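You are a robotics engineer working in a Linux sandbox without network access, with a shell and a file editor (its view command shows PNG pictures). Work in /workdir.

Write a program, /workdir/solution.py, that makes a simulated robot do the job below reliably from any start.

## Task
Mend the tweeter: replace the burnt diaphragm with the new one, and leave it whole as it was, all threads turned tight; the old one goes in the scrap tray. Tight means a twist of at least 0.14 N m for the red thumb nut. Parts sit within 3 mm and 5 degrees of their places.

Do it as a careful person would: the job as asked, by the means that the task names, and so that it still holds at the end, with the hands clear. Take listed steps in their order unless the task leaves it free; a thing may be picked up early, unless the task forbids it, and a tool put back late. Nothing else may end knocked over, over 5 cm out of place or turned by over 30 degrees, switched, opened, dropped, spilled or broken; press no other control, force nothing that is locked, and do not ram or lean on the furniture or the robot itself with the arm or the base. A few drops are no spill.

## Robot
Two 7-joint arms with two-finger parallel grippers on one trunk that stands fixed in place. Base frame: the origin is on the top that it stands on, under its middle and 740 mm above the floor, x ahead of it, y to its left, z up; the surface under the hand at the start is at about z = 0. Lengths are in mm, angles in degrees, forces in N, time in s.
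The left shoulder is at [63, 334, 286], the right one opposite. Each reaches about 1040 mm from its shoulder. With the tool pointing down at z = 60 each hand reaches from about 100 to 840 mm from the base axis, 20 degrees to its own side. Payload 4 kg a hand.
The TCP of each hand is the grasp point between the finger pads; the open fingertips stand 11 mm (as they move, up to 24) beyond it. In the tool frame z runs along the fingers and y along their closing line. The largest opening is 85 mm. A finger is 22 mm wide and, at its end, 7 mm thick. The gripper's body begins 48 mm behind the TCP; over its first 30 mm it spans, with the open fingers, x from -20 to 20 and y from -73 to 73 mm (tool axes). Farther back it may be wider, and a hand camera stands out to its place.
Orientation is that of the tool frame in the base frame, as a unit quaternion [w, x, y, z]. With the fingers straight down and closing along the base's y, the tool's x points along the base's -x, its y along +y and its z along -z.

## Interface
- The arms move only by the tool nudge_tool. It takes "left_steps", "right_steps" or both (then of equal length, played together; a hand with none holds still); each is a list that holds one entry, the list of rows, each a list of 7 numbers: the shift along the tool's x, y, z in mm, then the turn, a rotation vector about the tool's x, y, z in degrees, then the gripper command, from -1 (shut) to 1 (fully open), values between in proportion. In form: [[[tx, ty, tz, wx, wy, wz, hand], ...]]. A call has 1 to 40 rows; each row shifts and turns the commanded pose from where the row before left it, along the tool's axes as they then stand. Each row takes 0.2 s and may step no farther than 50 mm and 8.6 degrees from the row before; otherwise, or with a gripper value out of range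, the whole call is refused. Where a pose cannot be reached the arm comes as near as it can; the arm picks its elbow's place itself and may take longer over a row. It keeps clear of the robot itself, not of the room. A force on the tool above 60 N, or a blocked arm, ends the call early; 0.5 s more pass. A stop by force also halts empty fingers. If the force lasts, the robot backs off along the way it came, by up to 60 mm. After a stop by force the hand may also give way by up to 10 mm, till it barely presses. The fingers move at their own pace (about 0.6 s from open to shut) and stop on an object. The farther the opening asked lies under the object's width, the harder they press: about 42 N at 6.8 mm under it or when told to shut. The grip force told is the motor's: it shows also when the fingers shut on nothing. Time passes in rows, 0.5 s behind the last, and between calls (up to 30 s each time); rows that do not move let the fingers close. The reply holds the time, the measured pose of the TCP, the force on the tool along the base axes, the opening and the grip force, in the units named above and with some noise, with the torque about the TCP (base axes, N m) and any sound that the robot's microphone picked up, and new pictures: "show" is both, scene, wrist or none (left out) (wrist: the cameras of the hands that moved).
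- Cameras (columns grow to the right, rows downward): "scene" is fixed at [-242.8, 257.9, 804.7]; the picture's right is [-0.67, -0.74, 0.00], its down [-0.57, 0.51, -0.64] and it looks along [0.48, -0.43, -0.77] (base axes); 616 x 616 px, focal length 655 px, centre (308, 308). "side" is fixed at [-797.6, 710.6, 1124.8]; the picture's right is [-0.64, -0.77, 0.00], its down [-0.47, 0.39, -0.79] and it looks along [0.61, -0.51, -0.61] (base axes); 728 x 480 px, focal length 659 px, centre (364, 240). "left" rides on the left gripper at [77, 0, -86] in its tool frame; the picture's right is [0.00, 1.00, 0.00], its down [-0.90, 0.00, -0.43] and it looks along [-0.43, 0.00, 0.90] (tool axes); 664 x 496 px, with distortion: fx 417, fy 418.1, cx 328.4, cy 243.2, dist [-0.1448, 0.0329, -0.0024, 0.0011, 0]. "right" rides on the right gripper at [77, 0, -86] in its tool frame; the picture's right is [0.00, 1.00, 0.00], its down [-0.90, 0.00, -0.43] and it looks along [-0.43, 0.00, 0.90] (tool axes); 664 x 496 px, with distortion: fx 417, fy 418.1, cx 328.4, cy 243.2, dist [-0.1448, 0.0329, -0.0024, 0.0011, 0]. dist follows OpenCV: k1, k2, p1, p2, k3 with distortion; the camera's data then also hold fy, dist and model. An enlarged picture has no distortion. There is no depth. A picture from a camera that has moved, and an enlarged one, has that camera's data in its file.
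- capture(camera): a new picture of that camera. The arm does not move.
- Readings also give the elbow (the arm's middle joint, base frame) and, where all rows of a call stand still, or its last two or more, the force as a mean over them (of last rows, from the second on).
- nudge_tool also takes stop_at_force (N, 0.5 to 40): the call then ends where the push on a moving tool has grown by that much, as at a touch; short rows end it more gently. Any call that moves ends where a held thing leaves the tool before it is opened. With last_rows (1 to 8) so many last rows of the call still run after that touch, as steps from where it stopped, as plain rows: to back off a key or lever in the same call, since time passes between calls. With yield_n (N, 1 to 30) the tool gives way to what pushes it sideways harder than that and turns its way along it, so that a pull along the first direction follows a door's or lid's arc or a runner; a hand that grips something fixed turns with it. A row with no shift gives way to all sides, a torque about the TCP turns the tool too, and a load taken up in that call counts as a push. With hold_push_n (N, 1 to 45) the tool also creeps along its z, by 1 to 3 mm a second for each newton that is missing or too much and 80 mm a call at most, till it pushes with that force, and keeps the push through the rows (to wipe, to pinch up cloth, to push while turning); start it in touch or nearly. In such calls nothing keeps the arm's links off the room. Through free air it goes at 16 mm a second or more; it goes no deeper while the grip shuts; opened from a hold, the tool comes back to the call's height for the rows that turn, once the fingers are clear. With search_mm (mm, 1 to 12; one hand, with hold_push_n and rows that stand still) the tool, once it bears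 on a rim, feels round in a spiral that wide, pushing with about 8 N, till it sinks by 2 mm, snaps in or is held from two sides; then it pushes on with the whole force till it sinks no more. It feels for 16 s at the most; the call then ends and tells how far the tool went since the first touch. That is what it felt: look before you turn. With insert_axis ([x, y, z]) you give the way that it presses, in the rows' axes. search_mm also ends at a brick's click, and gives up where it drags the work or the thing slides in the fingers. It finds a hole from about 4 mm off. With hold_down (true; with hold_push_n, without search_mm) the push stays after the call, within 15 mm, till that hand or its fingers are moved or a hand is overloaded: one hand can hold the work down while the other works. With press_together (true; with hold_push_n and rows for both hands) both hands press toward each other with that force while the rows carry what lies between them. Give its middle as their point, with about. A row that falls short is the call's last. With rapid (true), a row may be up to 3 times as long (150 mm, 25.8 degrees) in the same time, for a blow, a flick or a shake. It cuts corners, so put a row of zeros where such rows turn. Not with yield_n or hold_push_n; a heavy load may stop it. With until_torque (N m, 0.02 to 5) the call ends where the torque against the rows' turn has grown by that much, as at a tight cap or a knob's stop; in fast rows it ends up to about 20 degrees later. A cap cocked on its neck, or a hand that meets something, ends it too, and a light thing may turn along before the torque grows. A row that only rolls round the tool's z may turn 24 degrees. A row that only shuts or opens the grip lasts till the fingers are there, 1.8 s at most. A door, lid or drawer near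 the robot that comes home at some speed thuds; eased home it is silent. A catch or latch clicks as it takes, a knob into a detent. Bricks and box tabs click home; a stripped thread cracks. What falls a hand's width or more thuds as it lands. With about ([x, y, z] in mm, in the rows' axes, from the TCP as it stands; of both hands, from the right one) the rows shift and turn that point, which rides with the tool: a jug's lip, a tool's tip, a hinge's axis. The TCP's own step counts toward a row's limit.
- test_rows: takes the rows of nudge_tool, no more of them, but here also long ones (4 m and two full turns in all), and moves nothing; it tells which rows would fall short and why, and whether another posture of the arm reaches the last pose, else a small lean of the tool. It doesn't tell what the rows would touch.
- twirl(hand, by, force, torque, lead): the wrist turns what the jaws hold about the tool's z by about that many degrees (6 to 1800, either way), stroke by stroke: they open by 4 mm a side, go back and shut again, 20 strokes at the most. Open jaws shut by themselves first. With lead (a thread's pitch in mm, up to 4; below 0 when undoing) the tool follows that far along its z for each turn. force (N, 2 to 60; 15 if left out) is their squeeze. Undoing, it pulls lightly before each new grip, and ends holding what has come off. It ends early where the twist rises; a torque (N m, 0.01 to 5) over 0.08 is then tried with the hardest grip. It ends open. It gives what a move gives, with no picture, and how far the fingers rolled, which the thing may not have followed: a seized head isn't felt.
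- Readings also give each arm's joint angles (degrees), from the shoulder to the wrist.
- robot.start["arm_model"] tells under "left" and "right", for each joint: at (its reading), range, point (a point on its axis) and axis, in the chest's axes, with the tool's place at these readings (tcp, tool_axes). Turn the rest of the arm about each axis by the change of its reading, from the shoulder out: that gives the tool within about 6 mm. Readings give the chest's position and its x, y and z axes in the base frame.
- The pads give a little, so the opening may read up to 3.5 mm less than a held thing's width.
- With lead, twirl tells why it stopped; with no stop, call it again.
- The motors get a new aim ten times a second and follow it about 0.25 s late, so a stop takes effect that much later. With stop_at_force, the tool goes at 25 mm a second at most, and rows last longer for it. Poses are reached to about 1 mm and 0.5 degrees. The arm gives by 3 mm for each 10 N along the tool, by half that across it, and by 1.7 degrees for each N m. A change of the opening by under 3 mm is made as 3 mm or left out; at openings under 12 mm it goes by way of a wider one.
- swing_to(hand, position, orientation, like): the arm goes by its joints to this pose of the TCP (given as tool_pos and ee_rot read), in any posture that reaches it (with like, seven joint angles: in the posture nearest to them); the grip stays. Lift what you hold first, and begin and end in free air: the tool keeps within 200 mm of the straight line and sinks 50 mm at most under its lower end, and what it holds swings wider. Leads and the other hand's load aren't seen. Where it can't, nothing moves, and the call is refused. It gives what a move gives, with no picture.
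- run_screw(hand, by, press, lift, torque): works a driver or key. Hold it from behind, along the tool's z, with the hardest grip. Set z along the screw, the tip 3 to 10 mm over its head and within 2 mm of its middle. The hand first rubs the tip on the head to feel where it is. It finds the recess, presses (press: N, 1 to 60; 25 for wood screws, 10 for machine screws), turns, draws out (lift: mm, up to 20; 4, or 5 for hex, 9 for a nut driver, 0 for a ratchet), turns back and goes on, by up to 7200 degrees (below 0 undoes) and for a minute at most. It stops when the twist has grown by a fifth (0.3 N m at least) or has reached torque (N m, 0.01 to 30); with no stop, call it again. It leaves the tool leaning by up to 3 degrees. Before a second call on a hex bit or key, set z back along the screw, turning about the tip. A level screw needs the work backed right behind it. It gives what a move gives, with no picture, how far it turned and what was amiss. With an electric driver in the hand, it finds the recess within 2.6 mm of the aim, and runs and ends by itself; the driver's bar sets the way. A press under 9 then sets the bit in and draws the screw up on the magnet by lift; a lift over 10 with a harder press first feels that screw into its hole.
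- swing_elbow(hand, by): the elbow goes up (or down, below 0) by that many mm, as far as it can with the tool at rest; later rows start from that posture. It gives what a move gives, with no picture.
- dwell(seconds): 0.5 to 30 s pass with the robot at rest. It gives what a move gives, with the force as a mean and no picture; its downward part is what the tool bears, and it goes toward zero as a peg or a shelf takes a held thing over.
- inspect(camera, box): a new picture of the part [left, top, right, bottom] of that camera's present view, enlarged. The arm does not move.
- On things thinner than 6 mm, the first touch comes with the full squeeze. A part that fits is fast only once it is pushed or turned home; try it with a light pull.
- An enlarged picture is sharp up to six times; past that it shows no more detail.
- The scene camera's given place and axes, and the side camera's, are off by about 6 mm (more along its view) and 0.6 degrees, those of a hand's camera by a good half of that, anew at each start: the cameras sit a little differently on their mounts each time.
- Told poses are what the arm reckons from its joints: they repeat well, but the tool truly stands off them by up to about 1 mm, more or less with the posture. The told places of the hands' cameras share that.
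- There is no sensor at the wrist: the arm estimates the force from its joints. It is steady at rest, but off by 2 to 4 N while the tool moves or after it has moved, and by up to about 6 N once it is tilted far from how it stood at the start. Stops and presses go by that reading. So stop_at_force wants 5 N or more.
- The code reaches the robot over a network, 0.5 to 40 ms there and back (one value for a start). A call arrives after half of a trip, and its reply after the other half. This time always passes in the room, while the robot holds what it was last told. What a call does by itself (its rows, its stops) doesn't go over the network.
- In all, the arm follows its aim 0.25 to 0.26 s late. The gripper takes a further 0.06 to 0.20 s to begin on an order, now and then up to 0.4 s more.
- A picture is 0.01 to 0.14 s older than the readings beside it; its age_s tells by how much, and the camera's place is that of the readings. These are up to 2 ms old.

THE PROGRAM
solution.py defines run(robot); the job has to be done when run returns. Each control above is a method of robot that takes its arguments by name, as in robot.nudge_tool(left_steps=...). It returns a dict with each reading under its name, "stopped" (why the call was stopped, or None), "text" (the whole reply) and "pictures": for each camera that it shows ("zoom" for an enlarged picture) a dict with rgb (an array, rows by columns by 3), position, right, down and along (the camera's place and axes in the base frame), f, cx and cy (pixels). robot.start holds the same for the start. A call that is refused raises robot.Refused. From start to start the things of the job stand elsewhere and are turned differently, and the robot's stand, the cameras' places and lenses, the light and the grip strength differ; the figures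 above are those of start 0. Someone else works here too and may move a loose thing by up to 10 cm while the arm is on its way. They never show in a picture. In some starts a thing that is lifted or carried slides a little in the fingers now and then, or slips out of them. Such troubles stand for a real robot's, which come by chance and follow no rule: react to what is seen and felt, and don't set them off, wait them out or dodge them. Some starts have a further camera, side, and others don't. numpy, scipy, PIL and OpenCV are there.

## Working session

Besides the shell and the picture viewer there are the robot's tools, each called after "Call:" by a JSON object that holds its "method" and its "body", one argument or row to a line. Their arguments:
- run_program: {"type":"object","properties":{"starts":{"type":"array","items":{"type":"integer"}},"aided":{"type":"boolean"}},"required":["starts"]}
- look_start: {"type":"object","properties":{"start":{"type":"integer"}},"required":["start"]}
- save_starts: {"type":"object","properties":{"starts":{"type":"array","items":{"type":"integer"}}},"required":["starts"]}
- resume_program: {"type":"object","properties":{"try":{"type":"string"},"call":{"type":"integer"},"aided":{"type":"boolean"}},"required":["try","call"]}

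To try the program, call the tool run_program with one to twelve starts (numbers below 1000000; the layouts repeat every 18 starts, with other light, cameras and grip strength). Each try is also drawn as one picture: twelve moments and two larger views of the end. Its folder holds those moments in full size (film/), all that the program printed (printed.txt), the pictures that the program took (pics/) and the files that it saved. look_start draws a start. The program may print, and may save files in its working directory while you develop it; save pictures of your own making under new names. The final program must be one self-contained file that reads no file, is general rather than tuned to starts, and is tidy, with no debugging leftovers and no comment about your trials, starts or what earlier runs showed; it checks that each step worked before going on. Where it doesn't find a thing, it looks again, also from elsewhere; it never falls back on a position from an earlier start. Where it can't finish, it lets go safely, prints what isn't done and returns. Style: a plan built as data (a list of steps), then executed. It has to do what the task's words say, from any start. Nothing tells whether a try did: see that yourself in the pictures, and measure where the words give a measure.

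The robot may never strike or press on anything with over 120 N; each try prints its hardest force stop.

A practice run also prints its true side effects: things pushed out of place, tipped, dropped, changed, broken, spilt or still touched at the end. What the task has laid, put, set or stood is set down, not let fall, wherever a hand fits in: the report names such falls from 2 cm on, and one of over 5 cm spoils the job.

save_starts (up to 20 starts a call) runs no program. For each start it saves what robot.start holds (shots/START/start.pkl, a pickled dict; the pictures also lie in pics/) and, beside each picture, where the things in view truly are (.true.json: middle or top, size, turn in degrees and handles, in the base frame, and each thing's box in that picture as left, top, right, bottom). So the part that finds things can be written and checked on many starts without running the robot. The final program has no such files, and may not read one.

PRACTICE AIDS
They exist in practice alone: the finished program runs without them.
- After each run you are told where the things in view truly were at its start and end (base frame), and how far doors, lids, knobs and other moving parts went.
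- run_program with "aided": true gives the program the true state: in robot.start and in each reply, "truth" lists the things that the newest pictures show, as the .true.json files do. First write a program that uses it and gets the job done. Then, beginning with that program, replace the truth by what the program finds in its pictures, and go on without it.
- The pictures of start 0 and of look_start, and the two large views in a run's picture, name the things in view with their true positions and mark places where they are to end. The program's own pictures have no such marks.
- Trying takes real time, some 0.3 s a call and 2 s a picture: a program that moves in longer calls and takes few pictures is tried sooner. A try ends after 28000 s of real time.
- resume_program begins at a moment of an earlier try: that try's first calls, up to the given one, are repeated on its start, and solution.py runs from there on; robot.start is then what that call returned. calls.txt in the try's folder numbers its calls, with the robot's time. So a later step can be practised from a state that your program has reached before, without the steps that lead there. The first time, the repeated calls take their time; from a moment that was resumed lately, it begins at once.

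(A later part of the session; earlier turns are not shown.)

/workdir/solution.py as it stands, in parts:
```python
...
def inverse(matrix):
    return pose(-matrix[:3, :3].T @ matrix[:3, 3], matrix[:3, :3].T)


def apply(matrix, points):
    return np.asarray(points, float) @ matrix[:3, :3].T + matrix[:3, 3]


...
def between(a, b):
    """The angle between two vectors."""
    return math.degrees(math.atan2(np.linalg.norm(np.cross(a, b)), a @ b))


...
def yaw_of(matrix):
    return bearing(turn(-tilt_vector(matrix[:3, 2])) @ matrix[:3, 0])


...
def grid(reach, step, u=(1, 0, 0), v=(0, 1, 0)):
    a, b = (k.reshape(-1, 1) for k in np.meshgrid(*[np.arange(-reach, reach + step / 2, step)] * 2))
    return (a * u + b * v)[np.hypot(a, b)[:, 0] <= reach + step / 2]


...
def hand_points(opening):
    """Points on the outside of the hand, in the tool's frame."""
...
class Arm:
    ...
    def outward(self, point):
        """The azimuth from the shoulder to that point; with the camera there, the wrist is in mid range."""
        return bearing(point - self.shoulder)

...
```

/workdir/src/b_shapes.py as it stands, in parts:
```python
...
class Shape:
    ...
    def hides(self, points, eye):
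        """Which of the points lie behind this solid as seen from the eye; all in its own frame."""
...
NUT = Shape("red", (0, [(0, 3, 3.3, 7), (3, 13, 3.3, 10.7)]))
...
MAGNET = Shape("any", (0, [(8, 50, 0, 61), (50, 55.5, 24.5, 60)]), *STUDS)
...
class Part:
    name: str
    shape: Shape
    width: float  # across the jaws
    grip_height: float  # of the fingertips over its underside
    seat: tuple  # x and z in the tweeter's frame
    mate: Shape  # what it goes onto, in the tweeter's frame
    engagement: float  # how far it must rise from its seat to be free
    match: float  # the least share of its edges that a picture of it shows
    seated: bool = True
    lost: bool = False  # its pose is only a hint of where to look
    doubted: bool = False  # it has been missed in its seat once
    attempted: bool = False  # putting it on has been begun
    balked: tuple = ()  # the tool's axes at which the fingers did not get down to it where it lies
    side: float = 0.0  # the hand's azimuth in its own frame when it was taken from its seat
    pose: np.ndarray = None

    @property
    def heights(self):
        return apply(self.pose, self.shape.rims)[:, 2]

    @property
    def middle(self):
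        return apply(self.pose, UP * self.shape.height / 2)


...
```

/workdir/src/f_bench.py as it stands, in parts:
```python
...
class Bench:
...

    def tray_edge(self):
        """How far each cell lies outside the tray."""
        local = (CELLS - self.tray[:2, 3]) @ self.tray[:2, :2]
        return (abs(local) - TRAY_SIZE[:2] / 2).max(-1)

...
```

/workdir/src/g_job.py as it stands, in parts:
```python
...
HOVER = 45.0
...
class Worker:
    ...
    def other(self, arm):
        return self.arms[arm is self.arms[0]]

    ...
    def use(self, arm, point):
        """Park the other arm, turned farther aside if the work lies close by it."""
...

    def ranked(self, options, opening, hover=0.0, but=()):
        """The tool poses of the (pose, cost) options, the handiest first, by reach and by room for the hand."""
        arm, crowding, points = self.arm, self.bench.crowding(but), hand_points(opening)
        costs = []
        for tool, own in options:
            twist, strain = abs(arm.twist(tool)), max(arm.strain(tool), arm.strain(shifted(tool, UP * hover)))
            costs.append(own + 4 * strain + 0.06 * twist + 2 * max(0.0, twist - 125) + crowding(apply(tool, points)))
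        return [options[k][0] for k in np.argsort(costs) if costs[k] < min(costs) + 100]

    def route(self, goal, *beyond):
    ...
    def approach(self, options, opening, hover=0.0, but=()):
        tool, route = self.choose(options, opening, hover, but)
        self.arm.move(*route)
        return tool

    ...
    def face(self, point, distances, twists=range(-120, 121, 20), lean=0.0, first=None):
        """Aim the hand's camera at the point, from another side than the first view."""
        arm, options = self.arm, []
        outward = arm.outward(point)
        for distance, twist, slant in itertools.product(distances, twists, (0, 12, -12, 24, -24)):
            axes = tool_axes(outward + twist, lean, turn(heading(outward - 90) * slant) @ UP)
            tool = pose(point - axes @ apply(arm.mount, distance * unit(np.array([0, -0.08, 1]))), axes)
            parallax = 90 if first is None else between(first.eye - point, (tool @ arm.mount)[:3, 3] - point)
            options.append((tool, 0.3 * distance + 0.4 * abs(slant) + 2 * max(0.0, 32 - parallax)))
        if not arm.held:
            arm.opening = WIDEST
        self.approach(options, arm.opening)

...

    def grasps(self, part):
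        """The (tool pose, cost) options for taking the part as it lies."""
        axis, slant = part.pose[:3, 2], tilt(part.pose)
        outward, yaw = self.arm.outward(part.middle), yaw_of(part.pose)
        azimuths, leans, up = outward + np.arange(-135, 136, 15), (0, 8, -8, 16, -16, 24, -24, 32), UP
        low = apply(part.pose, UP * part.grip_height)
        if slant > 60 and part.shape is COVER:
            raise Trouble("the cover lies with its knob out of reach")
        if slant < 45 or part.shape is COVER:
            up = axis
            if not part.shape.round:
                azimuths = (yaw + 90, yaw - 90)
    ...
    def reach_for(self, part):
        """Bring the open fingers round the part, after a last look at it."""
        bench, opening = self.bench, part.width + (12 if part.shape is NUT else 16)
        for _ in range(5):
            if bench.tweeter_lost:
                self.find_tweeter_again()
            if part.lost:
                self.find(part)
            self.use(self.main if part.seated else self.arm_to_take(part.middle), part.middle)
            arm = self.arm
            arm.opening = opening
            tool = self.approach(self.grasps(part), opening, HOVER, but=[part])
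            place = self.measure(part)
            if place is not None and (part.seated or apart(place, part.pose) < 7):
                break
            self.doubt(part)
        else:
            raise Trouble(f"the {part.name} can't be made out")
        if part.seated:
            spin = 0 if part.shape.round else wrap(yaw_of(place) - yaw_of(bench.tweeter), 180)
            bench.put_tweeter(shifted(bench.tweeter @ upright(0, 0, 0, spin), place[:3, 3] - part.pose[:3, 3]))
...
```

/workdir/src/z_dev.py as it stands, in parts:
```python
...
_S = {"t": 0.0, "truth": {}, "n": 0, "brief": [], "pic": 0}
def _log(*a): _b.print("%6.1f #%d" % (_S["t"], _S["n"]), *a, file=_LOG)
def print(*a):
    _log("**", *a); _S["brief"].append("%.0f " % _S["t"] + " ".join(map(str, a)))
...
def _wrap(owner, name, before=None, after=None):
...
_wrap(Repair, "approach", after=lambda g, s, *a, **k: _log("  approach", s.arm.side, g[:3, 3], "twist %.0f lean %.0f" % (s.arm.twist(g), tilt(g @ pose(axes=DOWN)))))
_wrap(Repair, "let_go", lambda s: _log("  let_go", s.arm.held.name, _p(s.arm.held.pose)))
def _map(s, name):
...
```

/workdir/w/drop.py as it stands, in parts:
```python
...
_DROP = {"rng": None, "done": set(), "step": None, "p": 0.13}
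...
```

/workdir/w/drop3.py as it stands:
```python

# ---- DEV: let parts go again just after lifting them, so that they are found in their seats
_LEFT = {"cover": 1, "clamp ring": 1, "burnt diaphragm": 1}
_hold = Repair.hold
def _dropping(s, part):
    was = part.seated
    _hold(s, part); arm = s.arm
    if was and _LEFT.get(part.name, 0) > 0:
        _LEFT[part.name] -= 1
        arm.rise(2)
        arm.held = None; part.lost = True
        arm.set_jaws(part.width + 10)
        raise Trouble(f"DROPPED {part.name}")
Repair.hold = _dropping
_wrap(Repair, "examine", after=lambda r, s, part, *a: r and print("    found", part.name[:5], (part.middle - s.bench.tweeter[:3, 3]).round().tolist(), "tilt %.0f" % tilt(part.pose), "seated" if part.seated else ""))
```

```bash
cd /workdir; grep -n "second nut\|secon" runs/022_start12/log.txt | head -40; awk '$1>=965 && $1<=1120' runs/022_start12/log.txt | cut -c1-220 | head -150
```

```text
134: 176.5 #91 ** 5. take off the second nut
135: 176.5 #91  >reach_for second nut
138: 178.9 #93  >measure second nut [223.82, -206.05, 78.0] yaw 76.3 tilt 0.0
183: 276.9 #133 **   the second nut slipped out of the fingers
186: 278.7 #135  >find second nut
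187: 278.7 #135  >examine second nut [224.72, -206.59, 102.1] yaw 76.3 tilt 0.3
232: 337.0 #166  >examine second nut [224.72, -206.59, 102.1] yaw 76.3 tilt 0.3
242: 345.4 #172 **     found secon [-44.0, -72.0, 5.0] tilt 177 
672: 938.5 #439 ** 13. screw the second nut tight
673: 938.5 #439  >pick_upright second nut
674: 938.5 #439  >reach_for second nut
708: 979.9 #464  >measure second nut [191.73, -230.22, 11.87] yaw -115.9 tilt 177.5
713: 982.1 #466 **   the fingers met something on their way to the second nut
716: 984.1 #468  >pick_upright second nut
717: 984.1 #468  >reach_for second nut
718: 984.1 #468  >find second nut
719: 984.1 #468  >examine second nut [191.73, -230.22, 11.87] yaw -115.9 tilt 177.5
734:1004.7 #477  >examine second nut [191.73, -230.22, 11.87] yaw -115.9 tilt 177.5
750:1033.8 #489  >examine second nut [191.73, -230.22, 11.87] yaw -115.9 tilt 177.5
760:1042.0 #495  >examine second nut [191.73, -230.22, 11.87] yaw -115.9 tilt 177.5
770:1055.9 #501  >examine second nut [191.73, -230.22, 11.87] yaw -115.9 tilt 177.5
797:1093.0 #518  >examine second nut [191.73, -230.22, 11.87] yaw -115.9 tilt 177.5
807:1100.9 #524 **     found secon [-43.0, -74.0, 8.0] tilt 178 
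810:1111.8 #526  >measure second nut [192.73, -231.97, 14.53] yaw 22.4 tilt 178.3
815:1114.4 #528 **   the fingers met something on their way to the second nut
818:1116.4 #530  >pick_upright second nut
819:1116.4 #530  >reach_for second nut
820:1116.4 #530  >find second nut
821:1116.4 #530  >examine second nut [192.73, -231.97, 14.53] yaw 22.4 tilt 178.3
836:1136.9 #539  >examine second nut [192.73, -231.97, 14.53] yaw 22.4 tilt 178.3
852:1163.5 #551  >examine second nut [192.73, -231.97, 14.53] yaw 22.4 tilt 178.3
862:1171.6 #557  >examine second nut [192.73, -231.97, 14.53] yaw 22.4 tilt 178.3
872:1185.1 #563  >examine second nut [192.73, -231.97, 14.53] yaw 22.4 tilt 178.3
899:1220.5 #580  >examine second nut [192.73, -231.97, 14.53] yaw 22.4 tilt 178.3
909:1228.5 #586 **     found secon [-43.0, -74.0, 8.0] tilt 178 
912:1238.7 #588  >measure second nut [192.51, -232.09, 14.38] yaw 6.0 tilt 177.8
917:1240.8 #590 **   the fingers met something on their way to the second nut
920:1242.9 #592  >pick_upright second nut
921:1242.9 #592  >reach_for second nut
922:1242.9 #592  >find second nut
 968.7 #456     nudge r 10 [237.2, -165.5, 178.9] F [-0.7, 1.1, 0.2] g 85.2 0.0 q [14, 3, -30, 131, 2, 46, 60]  
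 968.7 #456   approach right [ 237.4 -166.   179.2] twist 62 lean 0
 968.7 #457     pic inspect {'camera': 'right', 'box': [101, 33, 561, 378]}
 968.7 #457   refine mate [233.7, -156.49, 1.27] yaw 76.2 tilt 0.2 match 0.70
 968.7 #457   calib [0.09, 1.31, 1.28, -0.41, -0.08, 0.0] [235.6, -157.4, 0.0] yaw 76.2 tilt 0.0 miss 2.9
 968.7 #458     pic capture {'camera': 'right'}
 974.9 #460     nudge r 20 [226.0, -153.8, 179.6] F [0.7, -1.0, -0.2] g 85.2 0.1 q [23, 3, -24, 131, 2, 46, -64]  
 974.9 #460   approach right [ 225.9 -154.2  179.2] twist -62 lean 0
 974.9 #461     pic inspect {'camera': 'right', 'box': [99, 30, 560, 375]}
 974.9 #461   refine mate [235.97, -158.21, 2.24] yaw 75.9 tilt 0.1 match 0.67
 974.9 #461   calib [-0.15, 1.48, 1.94, -0.4, -0.1, -0.02] [235.29, -157.55, 0.0] yaw 76.2 tilt 0.0 miss 3.8
 974.9 #462     pic capture {'camera': 'right'}
 979.9 #464     nudge r 14 [194.2, -228.3, 72.7] F [-0.9, -2.2, 0.6] g 34.4 0.1 q [17, 26, -25, 140, 17, 34, -20]  
 979.9 #464   approach right [ 194.4 -228.2   27.2] twist 0 lean 16
 979.9 #464  >measure second nut [191.73, -230.22, 11.87] yaw -115.9 tilt 177.5
 979.9 #465     pic inspect {'camera': 'right', 'box': [239, 142, 415, 274]}
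 979.9 #465       TRUE red thumb nut [193.0, -233.0, 7.0] -73.0 180 [0.0, 13.0]
 979.9 #465       TRUE red thumb nut [247.0, -111.0, 85.0] 81.0 0 [78.0, 91.0]
 982.1 #466     nudge r 8 [193.9, -228.6, 44.2] F [-0.5, -0.3, 0.9] g 34.4 0.1 q [21, 31, -20, 142, 22, 26, -24] TOUCH 
 982.1 #466 **   the fingers met something on their way to the second nut
 983.0 #467     nudge r 1 [193.8, -228.6, 44.2] F [-2.6, -1.8, 0.1] g 44.4 0.0 q [21, 31, -21, 142, 22, 27, -24]  
 984.1 #468     nudge r 3 [194.6, -227.7, 89.2] F [0.1, -1.1, 1.3] g 44.4 0.1 q [15, 23, -27, 139, 15, 38, -18]  
 984.1 #468  >pick_upright second nut
 984.1 #468  >reach_for second nut
 984.1 #468  >find second nut
 984.1 #468  >examine second nut [191.73, -230.22, 11.87] yaw -115.9 tilt 177.5
 986.2 #470     nudge r 3 [197.6, -224.6, 94.4] F [-0.4, 0.2, 0.4] g 85.2 0.1 q [14, 19, -28, 141, 14, 35, -17]  
 986.2 #470   approach right [ 197.5 -225.1   94.4] twist -0 lean 12
 986.2 #471     pic inspect {'camera': 'right', 'box': [181, 93, 477, 315]}
 989.4 #473     nudge r 11 [206.7, -229.3, 93.3] F [-0.3, -0.1, 0.3] g 85.2 0.0 q [0, 24, -44, 140, 25, 38, 32]  
 989.4 #473   approach right [ 206.6 -229.6   93.4] twist 63 lean 12
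 989.4 #474     pic inspect {'camera': 'right', 'box': [179, 91, 476, 314]}
 989.4 #474   lying NUT from [ 191.5 -230.4    8. ] [197.46, -209.98, 58.41] yaw 0.0 tilt 7.2 match 0.07
 989.4 #474       TRUE red thumb nut [193.0, -233.0, 7.0] -73.0 180 [0.0, 13.0]
 989.4 #474       TRUE red thumb nut [247.0, -111.0, 85.0] 81.0 0 [78.0, 91.0]
1004.7 #476     nudge r 31 [145.2, -186.4, 328.9] F [-0.8, -1.4, 0.3] g 85.2 0.2 q [-8, -36, -54, 115, -4, 85, -83]  
1004.7 #476   approach right [ 144.8 -186.7  328.1] twist -102 lean 25
1004.7 #477     pic capture {'camera': 'right'}
1004.7 #477   spot_part [('1.00', [192.0, -230.0, 0.0], 0), ('1.00', [261.0, -86.0, 0.0], 0), ('0.71', [267.0, 208.0, 0.0], 0), ('0.70', [252.0, 184.0, 0.0], 0), ('0.66', [288.0, 199.0, 0.0], 0)]
1004.7 #477   spot_part [('1.00', [249.0, -107.0, 66.0], 0), ('1.00', [192.0, -227.0, 66.0], 0), ('0.81', [249.0, 142.0, 66.0], 0), ('0.66', [240.0, 124.0, 66.0], 0), ('0.65', [291.0, 109.0, 66.0], 0)]
1004.7 #477  >examine second nut [191.73, -230.22, 11.87] yaw -115.9 tilt 177.5
1010.4 #479     nudge r 21 [197.8, -224.0, 94.3] F [0.4, 0.1, 0.6] g 85.2 0.0 q [-3, 26, -51, 140, 29, 39, -35]  
1010.4 #479   approach right [ 198.  -224.8   94.4] twist -0 lean 12
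1010.4 #480     pic inspect {'camera': 'right', 'box': [182, 91, 479, 314]}
1013.5 #482     nudge r 11 [206.4, -229.2, 93.5] F [0.1, 2.0, 1.4] g 85.2 0.0 q [-14, 36, -68, 139, 42, 48, 9]  
1013.5 #482   approach right [ 207.1 -229.3   93.4] twist 63 lean 12
1013.5 #483     pic inspect {'camera': 'right', 'box': [182, 91, 479, 314]}
1013.5 #483   lying NUT from [ 192. -230.    8.] [203.52, -210.01, 59.02] yaw -0.0 tilt 18.8 match 0.09
1013.5 #483       TRUE red thumb nut [193.0, -233.0, 7.0] -73.0 180 [0.0, 13.0]
1013.5 #483       TRUE red thumb nut [247.0, -111.0, 85.0] 81.0 0 [78.0, 91.0]
1025.3 #485     nudge r 15 [358.5, -190.0, 345.3] F [-0.7, 0.3, -0.1] g 85.2 0.1 q [-38, 11, -74, 95, 11, 81, -12]  
1025.3 #485   approach right [ 359.3 -190.5  345. ] twist 0 lean 0
1026.0 #486     nudge r 1 [358.5, -190.0, 345.3] F [-0.6, 0.5, 0.4] g 85.2 0.0 q [-38, 11, -74, 95, 11, 81, -12]  
1030.0 #487     swing r 0 [332.1, -457.5, 450.2] F [0.5, -0.5, 0.3] g 85.2 0.1 q [-43, -1, -17, 81, 0, 100, 1]  
1030.7 #488     nudge l 1 [332.5, 456.8, 450.1] F [0.6, -1.2, -0.1] g 84.8 0.0 q [-29, -1, -4, 81, 0, 100, 1]  
1033.8 #489     swing l 0 [331.7, 202.7, 380.2] F [-0.5, -1.3, 0.9] g 84.8 0.0 q [19, -2, -5, 95, 0, 87, 0]  
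1033.8 #489  >examine second nut [191.73, -230.22, 11.87] yaw -115.9 tilt 177.5
1037.9 #491     nudge l 14 [256.8, 206.9, 99.0] F [1.0, -1.0, 0.2] g 84.8 0.0 q [31, 14, -2, 141, 2, 25, -43]  
1037.9 #491   approach left [257.1 206.7  99. ] twist 42 lean 0
1037.9 #492     pic inspect {'camera': 'left', 'box': [191, 102, 484, 322]}
1042.0 #494     nudge l 16 [267.2, 218.3, 98.3] F [0.2, -1.7, 1.2] g 84.8 0.0 q [4, 17, -29, 140, 19, 26, 42]  
1042.0 #494   approach left [267.5 217.9  99. ] twist -62 lean 0
1042.0 #495     pic inspect {'camera': 'left', 'box': [189, 102, 484, 323]}
1042.0 #495   lying NUT from [267. 208.  12.] [283.1, 186.58, 87.63] yaw -7.0 tilt 61.0 match 0.37
1042.0 #495       TRUE red thumb nut [193.0, -233.0, 7.0] -73.0 180 [0.0, 13.0]
1042.0 #495       TRUE red thumb nut [247.0, -111.0, 85.0] 81.0 0 [78.0, 91.0]
1042.0 #495  >examine second nut [191.73, -230.22, 11.87] yaw -115.9 tilt 177.5
1051.8 #497     nudge l 13 [241.3, 187.7, 98.5] F [0.4, -2.0, -0.5] g 84.8 0.0 q [30, 14, -9, 141, 6, 25, -27]  
1051.8 #497   approach left [242.6 187.3  99. ] twist 21 lean 0
1051.8 #498     pic inspect {'camera': 'left', 'box': [190, 99, 485, 321]}
1055.9 #500     nudge l 16 [256.5, 193.6, 98.7] F [-0.4, -1.6, -0.3] g 84.8 0.0 q [5, 18, -36, 140, 24, 27, 56]  
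1055.9 #500   approach left [256.9 192.7  99. ] twist -82 lean 0
1055.9 #501     pic inspect {'camera': 'left', 'box': [188, 101, 483, 322]}
1055.9 #501   lying NUT from [252. 184.  12.] [259.63, 170.84, 80.43] yaw 1.8 tilt 56.4 match 0.45
1055.9 #501       TRUE red thumb nut [193.0, -233.0, 7.0] -73.0 180 [0.0, 13.0]
1055.9 #501       TRUE red thumb nut [247.0, -111.0, 85.0] 81.0 0 [78.0, 91.0]
1055.9 #501  >examine second nut [191.73, -230.22, 11.87] yaw -115.9 tilt 177.5
1065.0 #503     nudge l 13 [278.8, 204.3, 98.3] F [0.1, -1.5, 0.3] g 84.8 0.0 q [20, 16, -12, 138, 7, 26, -8]  
1065.0 #503   approach left [279.6 204.3  99. ] twist -0 lean 0
1065.0 #504     pic inspect {'camera': 'left', 'box': [188, 101, 483, 322]}
1069.2 #506     nudge l 16 [293.9, 206.8, 98.5] F [-0.7, -2.5, -0.6] g 84.8 0.0 q [-4, 22, -39, 135, 28, 30, 72]  
1069.2 #506   approach left [294.7 206.4  99. ] twist -102 lean 0
1069.2 #507     pic inspect {'camera': 'left', 'box': [187, 103, 481, 323]}
1069.2 #507   lying NUT from [288. 199.  12.] [282.74, 180.32, 76.23] yaw 2.0 tilt 59.9 match 0.38
1069.2 #507       TRUE red thumb nut [193.0, -233.0, 7.0] -73.0 180 [0.0, 13.0]
1069.2 #507       TRUE red thumb nut [247.0, -111.0, 85.0] 81.0 0 [78.0, 91.0]
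1069.2 #508     pic capture {'camera': 'scene'}
1069.2 #509     pic capture {'camera': 'side'}
1069.2 #509   spot_part [('1.00', [201.0, -233.0, 0.0], 0), ('1.00', [300.0, -146.0, 0.0], 0), ('0.60', [207.0, 202.0, 0.0], 0), ('0.60', [294.0, 238.0, 0.0], 0), ('0.60', [360.0, 139.0, 0.0], 0)]
1069.2 #509   spot_part [('1.00', [168.0, -191.0, 66.0], 0), ('1.00', [261.0, -116.0, 66.0], 0), ('0.61', [174.0, 205.0, 66.0], 0), ('0.59', [255.0, 241.0, 66.0], 0), ('0.57', [315.0, 151.0, 66.0], 0)]
1069.2 #509   spot_part [('1.00', [231.0, -152.0, 0.0], 0), ('0.99', [213.0, 178.0, 0.0], 0), ('0.96', [309.0, 97.0, 0.0], 0), ('0.89', [354.0, 115.0, 0.0], 0), ('0.82', [327.0, 175.0, 0.0], 0)]
1069.2 #509   spot_part [('1.00', [246.0, -107.0, 66.0], 0), ('0.99', [228.0, 199.0, 66.0], 0), ('0.93', [315.0, 124.0, 66.0], 0), ('0.88', [357.0, 139.0, 66.0], 0), ('0.83', [333.0, 196.0, 66.0], 0)]
1080.8 #511     nudge l 21 [185.2, -169.8, 328.3] F [1.7, -1.8, -1.6] g 84.8 0.1 q [44, 16, -41, 94, 16, 50, -14]  
1080.8 #511   approach left [ 185.8 -170.9  329. ] twist -0 lean 25
1080.8 #512     pic capture {'camera': 'left'}
1080.8 #512   spot_part [('1.00', [195.0, -233.0, 0.0], 0), ('0.99', [258.0, -92.0, 0.0], 0), ('0.72', [315.0, 112.0, 0.0], 0), ('0.62', [246.0, 97.0, 0.0], 0), ('0.61', [255.0, 70.0, 0.0], 0)]
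1080.8 #512   spot_part [('1.00', [249.0, -107.0, 66.0], 0), ('0.99', [195.0, -227.0, 66.0], 0), ('0.75', [294.0, 67.0, 66.0], 0), ('0.66', [243.0, 40.0, 66.0], 0), ('0.55', [285.0, 49.0, 66.0], 0)]
1085.9 #514     nudge l 19 [359.1, 192.0, 345.1] F [-0.1, -2.0, -0.2] g 84.8 0.1 q [6, 3, -20, 96, 1, 81, -1]  
1085.9 #514   approach left [359.3 190.5 345. ] twist 0 lean 0
1086.6 #515     nudge l 1 [358.8, 191.6, 345.0] F [-0.2, -1.5, -0.2] g 84.8 0.0 q [6, 3, -20, 96, 1, 80, -1]  
1088.5 #516     swing l 0 [332.3, 456.9, 450.6] F [-0.1, -1.7, -0.5] g 84.8 0.1 q [-19, -1, 6, 82, 0, 100, 0]  
1089.2 #517     nudge r 1 [332.3, -457.3, 450.0] F [0.7, -0.6, 0.6] g 85.2 0.2 q [-43, -1, -17, 81, 0, 100, 1]  
1093.0 #518     swing r 0 [331.9, -202.7, 379.8] F [-0.5, -0.4, 0.6] g 85.2 0.0 q [8, -2, -15, 95, -1, 87, 1]  
1093.0 #518  >examine second nut [191.73, -230.22, 11.87] yaw -115.9 tilt 177.5
1097.1 #520     nudge r 15 [200.6, -228.1, 94.2] F [-0.3, -1.0, -1.2] g 85.2 0.0 q [19, 18, -20, 141, 10, 34, -12]  
1097.1 #520   approach right [ 201.2 -227.9   94.4] twist -0 lean 12
1097.1 #521     pic inspect {'camera': 'right', 'box': [180, 89, 478, 313]}
1100.9 #523     nudge r 14 [213.6, -231.8, 92.0] F [1.9, 1.0, 3.0] g 85.2 0.1 q [1, 24, -41, 139, 23, 38, 54]  
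1100.9 #523   approach right [ 213.5 -231.9   92.7] twist 83 lean 12
1100.9 #524     pic inspect {'camera': 'right', 'box': [180, 92, 478, 315]}
1100.9 #524   lying NUT from [ 195. -233.    8.] [192.73, -231.97, 14.53] yaw 22.4 tilt 178.3 match 0.88
1100.9 #524       TRUE red thumb nut [193.0, -233.0, 7.0] -73.0 180 [0.0, 13.0]
1100.9 #524       TRUE red thumb nut [247.0, -111.0, 85.0] 81.0 0 [78.0, 91.0]
1100.9 #524 **     found secon [-43.0, -74.0, 8.0] tilt 178 
1111.8 #526     nudge r 13 [194.8, -228.5, 74.7] F [0.0, -0.4, 0.9] g 34.4 0.0 q [27, 24, -19, 140, 17, 34, -10]  
1111.8 #526   approach right [ 195.1 -229.    30. ] twist 15 lean 16
1111.8 #526  >measure second nut [192.73, -231.97, 14.53] yaw 22.4 tilt 178.3
1111.8 #527     pic inspect {'camera': 'right', 'box': [240, 144, 417, 277]}
1111.8 #527       TRUE red thumb nut [193.0, -233.0, 7.0] -73.0 180 [0.0, 13.0]
1111.8 #527       TRUE red thumb nut [247.0, -111.0, 85.0] 81.0 0 [78.0, 91.0]
1114.4 #528     nudge r 8 [194.7, -230.4, 38.5] F [2.2, -1.3, 3.0] g 34.4 0.1 q [31, 32, -13, 142, 23, 24, -14] TOUCH 
1114.4 #528 **   the fingers met something on their way to the second nut
1115.3 #529     nudge r 1 [194.6, -229.1, 38.2] F [2.0, 0.2, 2.4] g 44.4 0.1 q [31, 32, -13, 142, 22, 24, -14]  
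1116.4 #530     nudge r 3 [194.2, -228.6, 83.1] F [0.5, -0.6, 0.6] g 44.4 0.1 q [26, 22, -20, 140, 16, 36, -8]  
1116.4 #530  >pick_upright second nut
1116.4 #530  >reach_for second nut
1116.4 #530  >find second nut
1116.4 #530  >examine second nut [192.73, -231.97, 14.53] yaw 22.4 tilt 178.3
1118.6 #532     nudge r 5 [198.6, -226.4, 94.1] F [0.2, -1.2, 2.6] g 85.2 0.2 q [21, 18, -19, 141, 9, 34, -11]  
1118.6 #532   approach right [ 199.  -226.7   94.4] twist -0 lean 12
1118.6 #533     pic inspect {'camera': 'right', 'box': [182, 92, 479, 314]}
```

View /workdir/runs/022_start12/film.png

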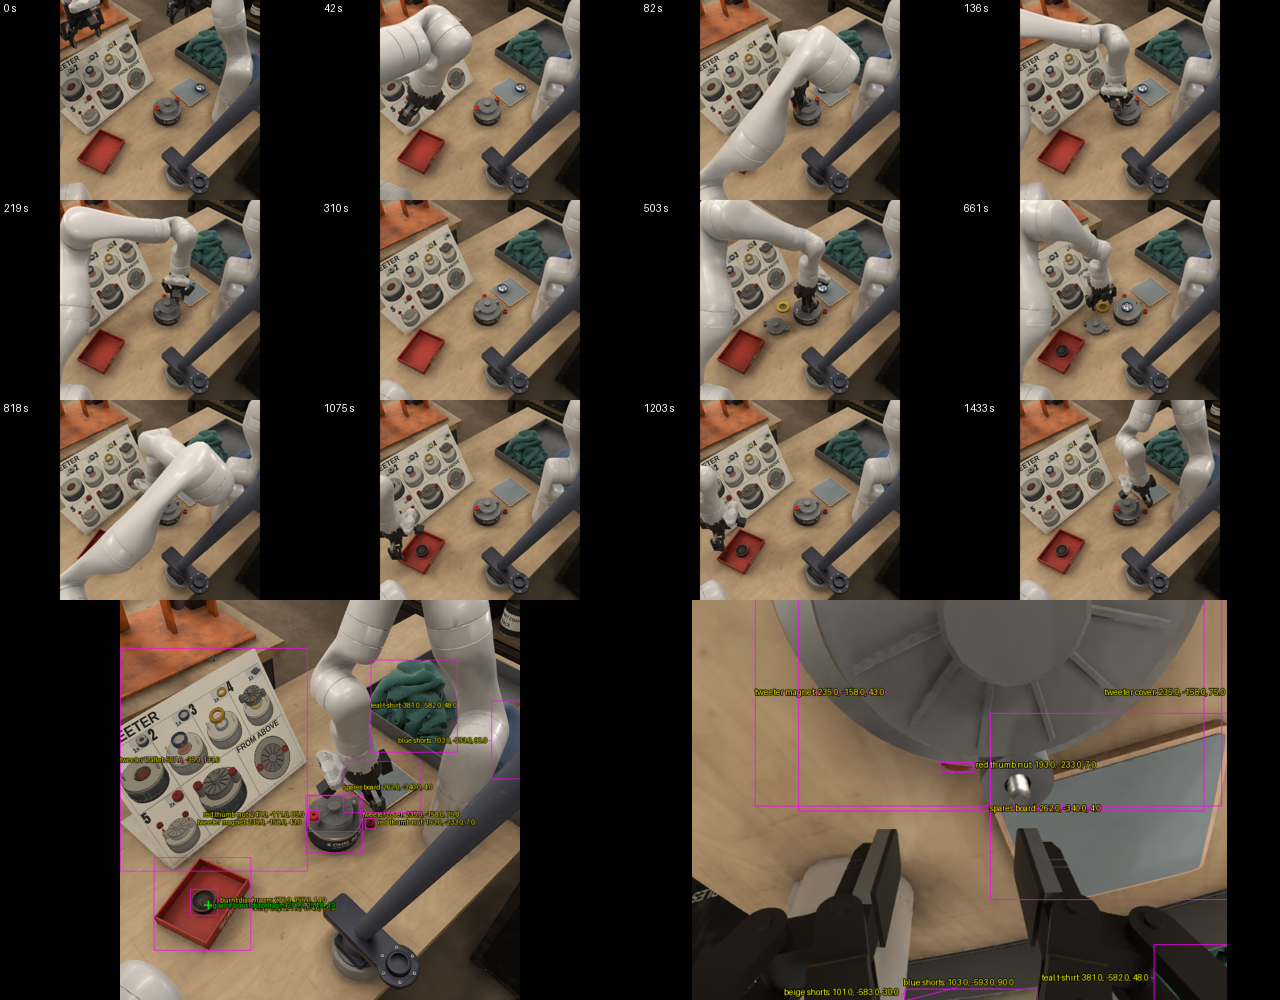

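```bash
cd /workdir; cat w/drop.py; sed -n 430,442p runs/022_start12/calls.txt | cut -c1-200; grep -n "arm_to_take\|self.grasps\|self.ranked\|swapped" src/*.py; ls runs | sed 's/_start.*//' | uniq -c; ls w/*.py | xargs wc -l | tail -50; cat w/base2.py | head -60
```

```text
# ---- DEV: let parts fall on purpose, to practise the recovery
_DROP = {"rng": None, "done": set(), "step": None, "p": 0.13}
_wrap(None, "carry_out", lambda r, step: _DROP.update(step=step.title))
_move = Arm.move
def _dropping(s, *goals, **k):
    if _DROP["rng"] is None: _DROP["rng"] = np.random.default_rng(int(np.asarray(s.lens["rgb"], np.int64).sum()))
    rng = _DROP["rng"]
    if s.held and not k.get("touch") and _DROP["step"] not in _DROP["done"] and np.linalg.norm((goals[-1] - s.aim)[:3, 3]) > 9 and rng.random() < _DROP["p"]:
        _DROP["done"].add(_DROP["step"])
        rows = s.rows(goals, k.get("step", 30.0)); rows = rows[:min(36, rng.integers(1, len(rows) + 1))]
        shut, wide = rows[-1][6], min(1.0, 2 * (s.held.width + 10) / WIDEST - 1)
        rows[-1][6] = wide
        rows += [[0] * 6 + [wide]] * 2 + [[0] * 6 + [shut]]
        s.note(s.call("nudge_tool", **{f"{s.side}_steps": [rows]}))
        for row in rows: s.aim = s.aim @ pose(row[:3], turn(row[3:6]))
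        part, s.held = s.held, None
        part.lost = True
        raise Trouble(f"DROPPED {part.name} at {part.middle.round().tolist()}")
    return _move(s, *goals, **k)
Arm.move = _dropping
_wrap(Repair, "examine", after=lambda r, s, part, *a: r and print("    found", part.middle.round().tolist(), "tilt %.0f" % tilt(part.pose), "seated" if part.seated else ""))
430 860.0 s twirl
431 860.8 s nudge_tool
432 929.4 s twirl
433 930.5 s nudge_tool
434 931.2 s test_rows
435 934.3 s nudge_tool
436 934.3 s inspect
437 934.8 s test_rows
438 938.5 s nudge_tool
439 938.5 s inspect
440 939.0 s test_rows
441 945.3 s nudge_tool
442 946.0 s nudge_tool
src/g_job.py:22:        self.swapped = False
src/g_job.py:30:    def arm_to_take(self, point):
src/g_job.py:34:        return self.main if suits != self.swapped else self.other(self.main)
src/g_job.py:111:        tools = self.ranked(options, opening, hover, but)
src/g_job.py:251:                self.use(self.arm_to_take(point), point)
src/g_job.py:308:            self.use(self.main if part.seated else self.arm_to_take(part.middle), part.middle)
src/g_job.py:311:            tool = self.approach(self.grasps(part), opening, HOVER, but=[part])
src/g_job.py:322:        options = [option for option, _ in self.grasps(part)]
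src/g_job.py:442:        self.swapped = False
src/g_job.py:474:        self.swapped ^= isinstance(trouble, OutOfReach) and not arm.held
src/h_steps.py:27:        if self.arm_to_take(part.middle) is not self.main:
      1 002
      1 003
      3 004
      2 005
      2 006
      1 007
      1 008
      3 009
      2 010
     12 011
     12 012
     12 013
     12 014
     12 015
      1 016
      1 017
      1 018
     12 019
      6 020
     12 021
      6 022
    76 w/base.py
    79 w/base2.py
    23 w/drop.py
    16 w/drop2.py
    15 w/drop3.py
    31 w/dv.py
   437 w/e1.py
    86 w/e2.py
    40 w/e3.py
   275 w/e4.py
    38 w/e5.py
    39 w/e6.py
    55 w/e7.py
    20 w/e8.py
    19 w/e9.py
     5 w/ed.py
    19 w/kin.py
     9 w/lands.py
  1656 w/main.py
    10 w/mont.py
     9 w/sheet.py
     8 w/show.py
    24 w/st.py
    26 w/t1.py
    13 w/t10.py
    26 w/t11.py
    40 w/t12.py
    10 w/t13.py
    47 w/t14.py
    39 w/t2.py
    21 w/t20.py
    12 w/t3.py
     9 w/t4.py
    31 w/t5.py
     8 w/t6.py
    22 w/t7.py
    11 w/t8.py
     8 w/t9.py
    23 w/unused.py
  3335 total
import numpy as np, cv2, pickle, time
from scipy.spatial.transform import Rotation as Rot
def quat2R(q): return Rot.from_quat([q[1],q[2],q[3],q[0]]).as_matrix()
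def R2quat(R):
    q=Rot.from_matrix(R).as_quat(); return [float(q[3]),float(q[0]),float(q[1]),float(q[2])]
def az(a,lean=0): return Rot.from_euler('z',a,degrees=True).as_matrix()@np.diag([1.,-1,-1])@Rot.from_euler('y',lean,degrees=True).as_matrix()
def like(h,p,a):
    s=1 if h=='right' else -1
    d=np.array(p[:2])-[60,-330*s]; r=np.hypot(*d); z=p[2]+309.5-285.7; D=np.hypot(r,z)
    q4=180-np.degrees(np.arccos((420.8**2+314.4**2-D*D)/(2*420.8*314.4)))
    q2=90-np.degrees(np.arctan2(z,r)+np.arccos((420.8**2+D*D-314.4**2)/(2*420.8*D)))
    b=np.degrees(np.arctan2(d[1],d[0]))
    return [float(x) for x in [s*b,q2,0,q4,0,180-q2-q4,s*((a-b+180)%360-180)]]
def project(pic,P):
    d=np.atleast_2d(P)-pic['position']
    x=d@pic['right']/(d@pic['along']); y=d@pic['down']/(d@pic['along'])
    if 'dist' in pic:
        k1,k2,p1,p2,k3=pic['dist']; r2=x*x+y*y; f=1+k1*r2+k2*r2*r2+k3*r2**3
        x,y=x*f+2*p1*x*y+p2*(r2+2*x*x),y*f+p1*(r2+2*y*y)+2*p2*x*y
    return np.stack([pic['cx']+pic['f']*x,pic['cy']+pic.get('fy',pic['f'])*y],-1)
class Arm:
    def __init__(s,robot,h):
        s.r=robot; s.h=h; s.take(robot.start); s.sync(); s.g=s.gap/42.5-1; s.g=min(s.g,1); s.scene=robot.start['pictures'].get('scene')
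    def take(s,o,tag=None):
        h=s.h; s.o=o; s.p=np.array(o[h+'_tool_pos']); s.R=quat2R(o[h+'_ee_rot']); s.gap=o[h+'_finger_gap']; s.F=np.array(o[h+'_wrist_force'])
        if o.get('truth'): s.truth=o['truth']
        if tag:
            q=o[h+'_joint angles']
            x=[l[:110] for l in o['text'].split('\n') if not l.startswith(('left_','right_','chest','time','stops so')) and 'allow a turn' not in l]
            print(tag,'->',o[h+'_tool_pos'],'az %.1f'%np.degrees(np.arctan2(s.R[1,0],s.R[0,0])),'F',o[h+'_wrist_force'],'Tz',o[h+'_wrist_torque'][2],'gap',s.gap,o[h+'_grip_force'],'q',round(q[2]),round(q[6]),'t',o['time'],x or '')
        return o
    def sync(s): s.cp=s.p.copy(); s.cR=s.R.copy()
    def send(s,rows,tag,**k):
        p0=s.cp.copy()
        rows=[[float(x) for x in r] for r in rows]
        o=s.take(s.r.nudge_tool(**{s.h+'_steps':[rows]},**k),tag+(str(k) if k else ''))
        for r in rows:
            s.cp=s.cp+s.cR@r[:3]; s.cR=s.cR@Rot.from_rotvec(r[3:6],degrees=True).as_matrix()
        if o['stopped'] and "row's line" in o['stopped'] and np.linalg.norm(s.cp-p0)>0.1:
            u=(s.cp-p0)/np.linalg.norm(s.cp-p0); s.cp=p0+u*((s.p-p0)@u)
        elif o['stopped'] or 'out of reach' in o['text'] or 'hold_push_n' in k: s.sync()
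        return o
    def go(s,p,R=None,step=40,gap=None,**k):
        if gap is not None: s.g=gap/42.5-1
        p=np.array(p,float); R=s.cR if R is None else R
        rv=Rot.from_matrix(s.cR.T@R).as_rotvec()
        n=int(max(1,np.ceil(np.linalg.norm(p-s.cp)/step),np.ceil(np.degrees(np.linalg.norm(rv))/8)))
        rows=[];Rc=s.cR
        for i in range(n):
            rows.append([*(Rc.T@(p-s.cp)/n),*np.degrees(rv/n),s.g]); Rc=Rc@Rot.from_rotvec(rv/n).as_matrix()
        return s.send(rows,'go '+str(np.round(p,1)),**k)
    def up(s,dz,**k): return s.go(s.cp+[0,0,dz],**k)
    def settle(s,p,n=2):
        for i in range(n):
            e=np.array(p)-s.p
            if np.linalg.norm(e)<0.25: break
            s.go(s.cp+e)
    def jaws(s,gap):
        s.g=gap/42.5-1; return s.send([[0,0,0,0,0,0,s.g]],'jaws %s'%gap)
    def roll(s,deg,dz=0,**k):
```

```bash
cd /workdir; python3 - <<'EOF'
def sub(path, old, new):
    s = open(path).read()
    assert s.count(old) == 1, (path, old, s.count(old))
    open(path, "w").write(s.replace(old, new))
G="src/g_job.py"
sub(G, '''    def arm_to_take(self, point):
        """The main arm, unless the point is too far for it or too close by the other arm."""
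        own, others = (np.linalg.norm((point - arm.shoulder)[:2]) for arm in (self.main, self.other(self.main)))
        suits = own < others or (own < 790 and others > 170)
        return self.main if suits != self.swapped else self.other(self.main)
''', '''    def arm_to_visit(self, point):
        """The main arm, unless the point is too far for it or too close by the other arm."""
        own, others = (np.linalg.norm((point - arm.shoulder)[:2]) for arm in (self.main, self.other(self.main)))
        return self.main if own < others or (own < 790 and others > 170) else self.other(self.main)

    def arm_to_take(self, part):
        """The arm for the place where the part lies, unless the other one has a much better way to grasp it."""
        if part.seated:
            return self.main
        usual = self.arm_to_visit(part.middle)
        best = min(self.arms, key=lambda arm: 120 * (arm is not usual) + min(
            self.costs(arm, self.grasps(arm, part), part.opening, HOVER, [part])))
        return self.other(best) if self.swapped else best
''')
sub(G, '''    def ranked(self, options, opening, hover=0.0, but=()):
        """The tool poses of the (pose, cost) options, the handiest first, by reach and by room for the hand."""
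        arm, crowding, points = self.arm, self.bench.crowding(but), hand_points(opening)
''', '''    def costs(self, arm, options, opening, hover, but):
        """How unhandy each of the (tool pose, cost) options is, by the arm's reach and by the room for the hand."""
        crowding, points = self.bench.crowding(but), hand_points(opening)
''')
sub(G, '''        return [options[k][0] for k in np.argsort(costs) if costs[k] < min(costs) + 100]
''', '''        return costs
''')
sub(G, '''        tools = self.ranked(options, opening, hover, but)
''', '''        costs = self.costs(self.arm, options, opening, hover, but)
        tools = [options[k][0] for k in np.argsort(costs) if costs[k] < min(costs) + 100]
''')
sub(G, '''            parallax = 90 if first is None else between(first.eye - point, (tool @ arm.mount)[:3, 3] - point)
            options.append((tool, 0.3 * distance + 0.4 * abs(slant) + 2 * max(0.0, 32 - parallax)))
''', '''            eye = (tool @ arm.mount)[:3, 3]
            parallax = 90 if first is None else between(first.eye - point, eye - point)
            options.append((tool, 0.3 * distance + 0.4 * abs(slant) + 2 * max(0.0, 32 - parallax)
                            + 200 * self.bench.screened(point, eye)))
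''')
sub(G, "self.use(self.arm_to_take(point), point)", "self.use(self.arm_to_visit(point), point)")
sub(G, "def grasps(self, part):", "def grasps(self, arm, part):")
sub(G, "outward, yaw = self.arm.outward(part.middle), yaw_of(part.pose)", "outward, yaw = arm.outward(part.middle), yaw_of(part.pose)")
sub(G, "        bench, opening = self.bench, part.width + (12 if part.shape is NUT else 16)\n", "        bench = self.bench\n")
sub(G, "self.use(self.main if part.seated else self.arm_to_take(part.middle), part.middle)", "self.use(self.arm_to_take(part), part.middle)")
sub(G, '''            arm.opening = opening
            tool = self.approach(self.grasps(part), opening, HOVER, but=[part])
''', '''            arm.opening = part.opening
            tool = self.approach(self.grasps(arm, part), part.opening, HOVER, but=[part])
''')
sub(G, "for option, _ in self.grasps(part)]", "for option, _ in self.grasps(arm, part)]")
sub("src/h_steps.py", "self.arm_to_take(part.middle) is not self.main", "self.arm_to_take(part) is not self.main")
sub("src/b_shapes.py", '''    @property
    def heights(self):
''', '''    @property
    def opening(self):
        """Of the jaws as they come down round it."""
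        return self.width + (12 if self.shape is NUT else 16)

    @property
    def heights(self):
''')
sub("src/f_bench.py", '''    def tray_edge(self):
''', '''    def screened(self, point, eye):
        """How much of what lies closely round the point the magnet hides from the eye."""
        if self.tweeter is None:
            return 0.0
        back = inverse(self.tweeter)
        return MAGNET.hides(apply(back, point + grid(10, 10)), apply(back, eye)).mean()

    def tray_edge(self):
''')
sub("src/z_dev.py", '''_wrap(Repair, "let_go",''', '''_wrap(Repair, "arm_to_take", after=lambda r, s, part: part.seated or _log("  arm_to_take", r.side, "usual", s.arm_to_visit(part.middle).side, [round(min(s.costs(a, s.grasps(a, part), part.opening, HOVER, [part]))) for a in s.arms]))
_wrap(Repair, "let_go",''')
EOF
w/build final; awk 'length > 120' solution.py; python3 w/unused.py; w/build w/drop3.py
```

```text
1717 solution.py
never loaded ['__init__', 'run', '_']
[]
1818 solution.py
```

```bash
cd /workdir; python3 - <<'EOF'
import pickle
for k in (12,):
    s=pickle.load(open(f'shots/{k}/start.pkl','rb')); print(s['left_tool_pos'], s['right_tool_pos'])
    import numpy as np
    print(int(np.asarray(s['pictures']['left']['rgb'],np.int64).sum()))
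EOF
ls runs/022_start12; head -3 runs/022_start12/calls.txt; sed -n 176,190p runs/022_start12/log.txt | cut -c1-200; nproc
```

```text
[459.6, 14.9, 373.7] [450.8, -435.5, 272.9]
107968407
calls.txt
film
film.png
log.txt
map.png
pics
printed.txt
solution.py
1 0.1 s capture
2 0.1 s capture
3 1.8 s nudge_tool
 266.0 #128     nudge l 1 [223.8, -205.9, 111.8] F [-0.6, -0.4, 0.2] g 30.0 0.1 q [103, 58, 64, 79, -52, 75, -124]  
 271.1 #129     nudge l 14 [224.2, -205.8, 112.2] F [-0.6, 0.4, 0.4] g 30.0 0.1 q [43, 63, -69, 76, 58, 78, 122]  
 272.1 #130     nudge l 1 [223.4, -206.7, 112.5] F [-2.2, -3.0, 0.2] g 21.2 28.8 q [43, 63, -69, 76, 58, 78, 122]  
 275.0 #131     nudge l 9 [223.6, -205.9, 112.9] F [-0.5, -0.7, 1.2] g 21.2 29.2 q [102, 55, 59, 79, -48, 72, 24]  
 275.7 #132     nudge l 1 [223.5, -205.2, 116.8] F [-0.5, 0.2, -1.0] g 21.2 28.9 q [102, 55, 59, 79, -48, 73, 24]  
 275.7 #132   pull True
 276.9 #133     nudge l 2 [224.3, -205.6, 131.0] F [0.4, -0.8, -0.7] g 15.2 0.0 q [102, 54, 60, 78, -46, 74, 23]  ['heard: thud', 'stopped in row 2 (left hand): the held thing left the tool; the comma
 276.9 #133 **   the second nut slipped out of the fingers
 277.8 #134     nudge l 1 [224.2, -205.6, 131.0] F [0.5, -0.8, -0.8] g 25.2 0.0 q [102, 54, 60, 78, -46, 74, 23]  
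 278.7 #135     nudge l 2 [224.4, -205.5, 159.9] F [-1.1, -0.7, -0.8] g 25.2 0.1 q [102, 51, 60, 76, -44, 77, 21]  
 278.7 #135  >find second nut
 278.7 #135  >examine second nut [224.72, -206.59, 102.1] yaw 76.3 tilt 0.3
 280.7 #137     nudge l 2 [222.0, -196.8, 175.2] F [0.2, -1.3, -0.5] g 85.2 0.1 q [102, 49, 60, 77, -42, 77, 30]  
 280.7 #137   approach left [ 222.2 -196.9  175. ] twist -0 lean 0
 280.7 #138     pic inspect {'camera': 'left', 'box': [189, 103, 482, 322]}
2
```

```bash
cd /workdir; python3 - <<'EOF'
d3=open('w/drop3.py').read().replace('if was and _LEFT','if _S.get("twelve") and was and _LEFT').replace('_dropping','_dropping3')
d3=d3[:d3.index('_wrap(Repair, "examine"')]
d=open('w/drop.py').read().replace('if s.held and not k.get','if not _S.get("twelve") and s.held and not k.get').replace('rng.random() < _DROP["p"]','rng.random() < (0.3 if s.held.shape is NUT else 0.0)')
open('w/drop4.py','w').write(d3+d+'''
_wrap(Repair, "__init__", lambda s, robot: _S.update(twelve=abs(robot.start["right_tool_pos"][1] + 435.5) < 0.3 and abs(robot.start["left_tool_pos"][2] - 373.7) < 0.3))
''')
EOF
w/build w/drop4.py
```

```text
1842 solution.py
```

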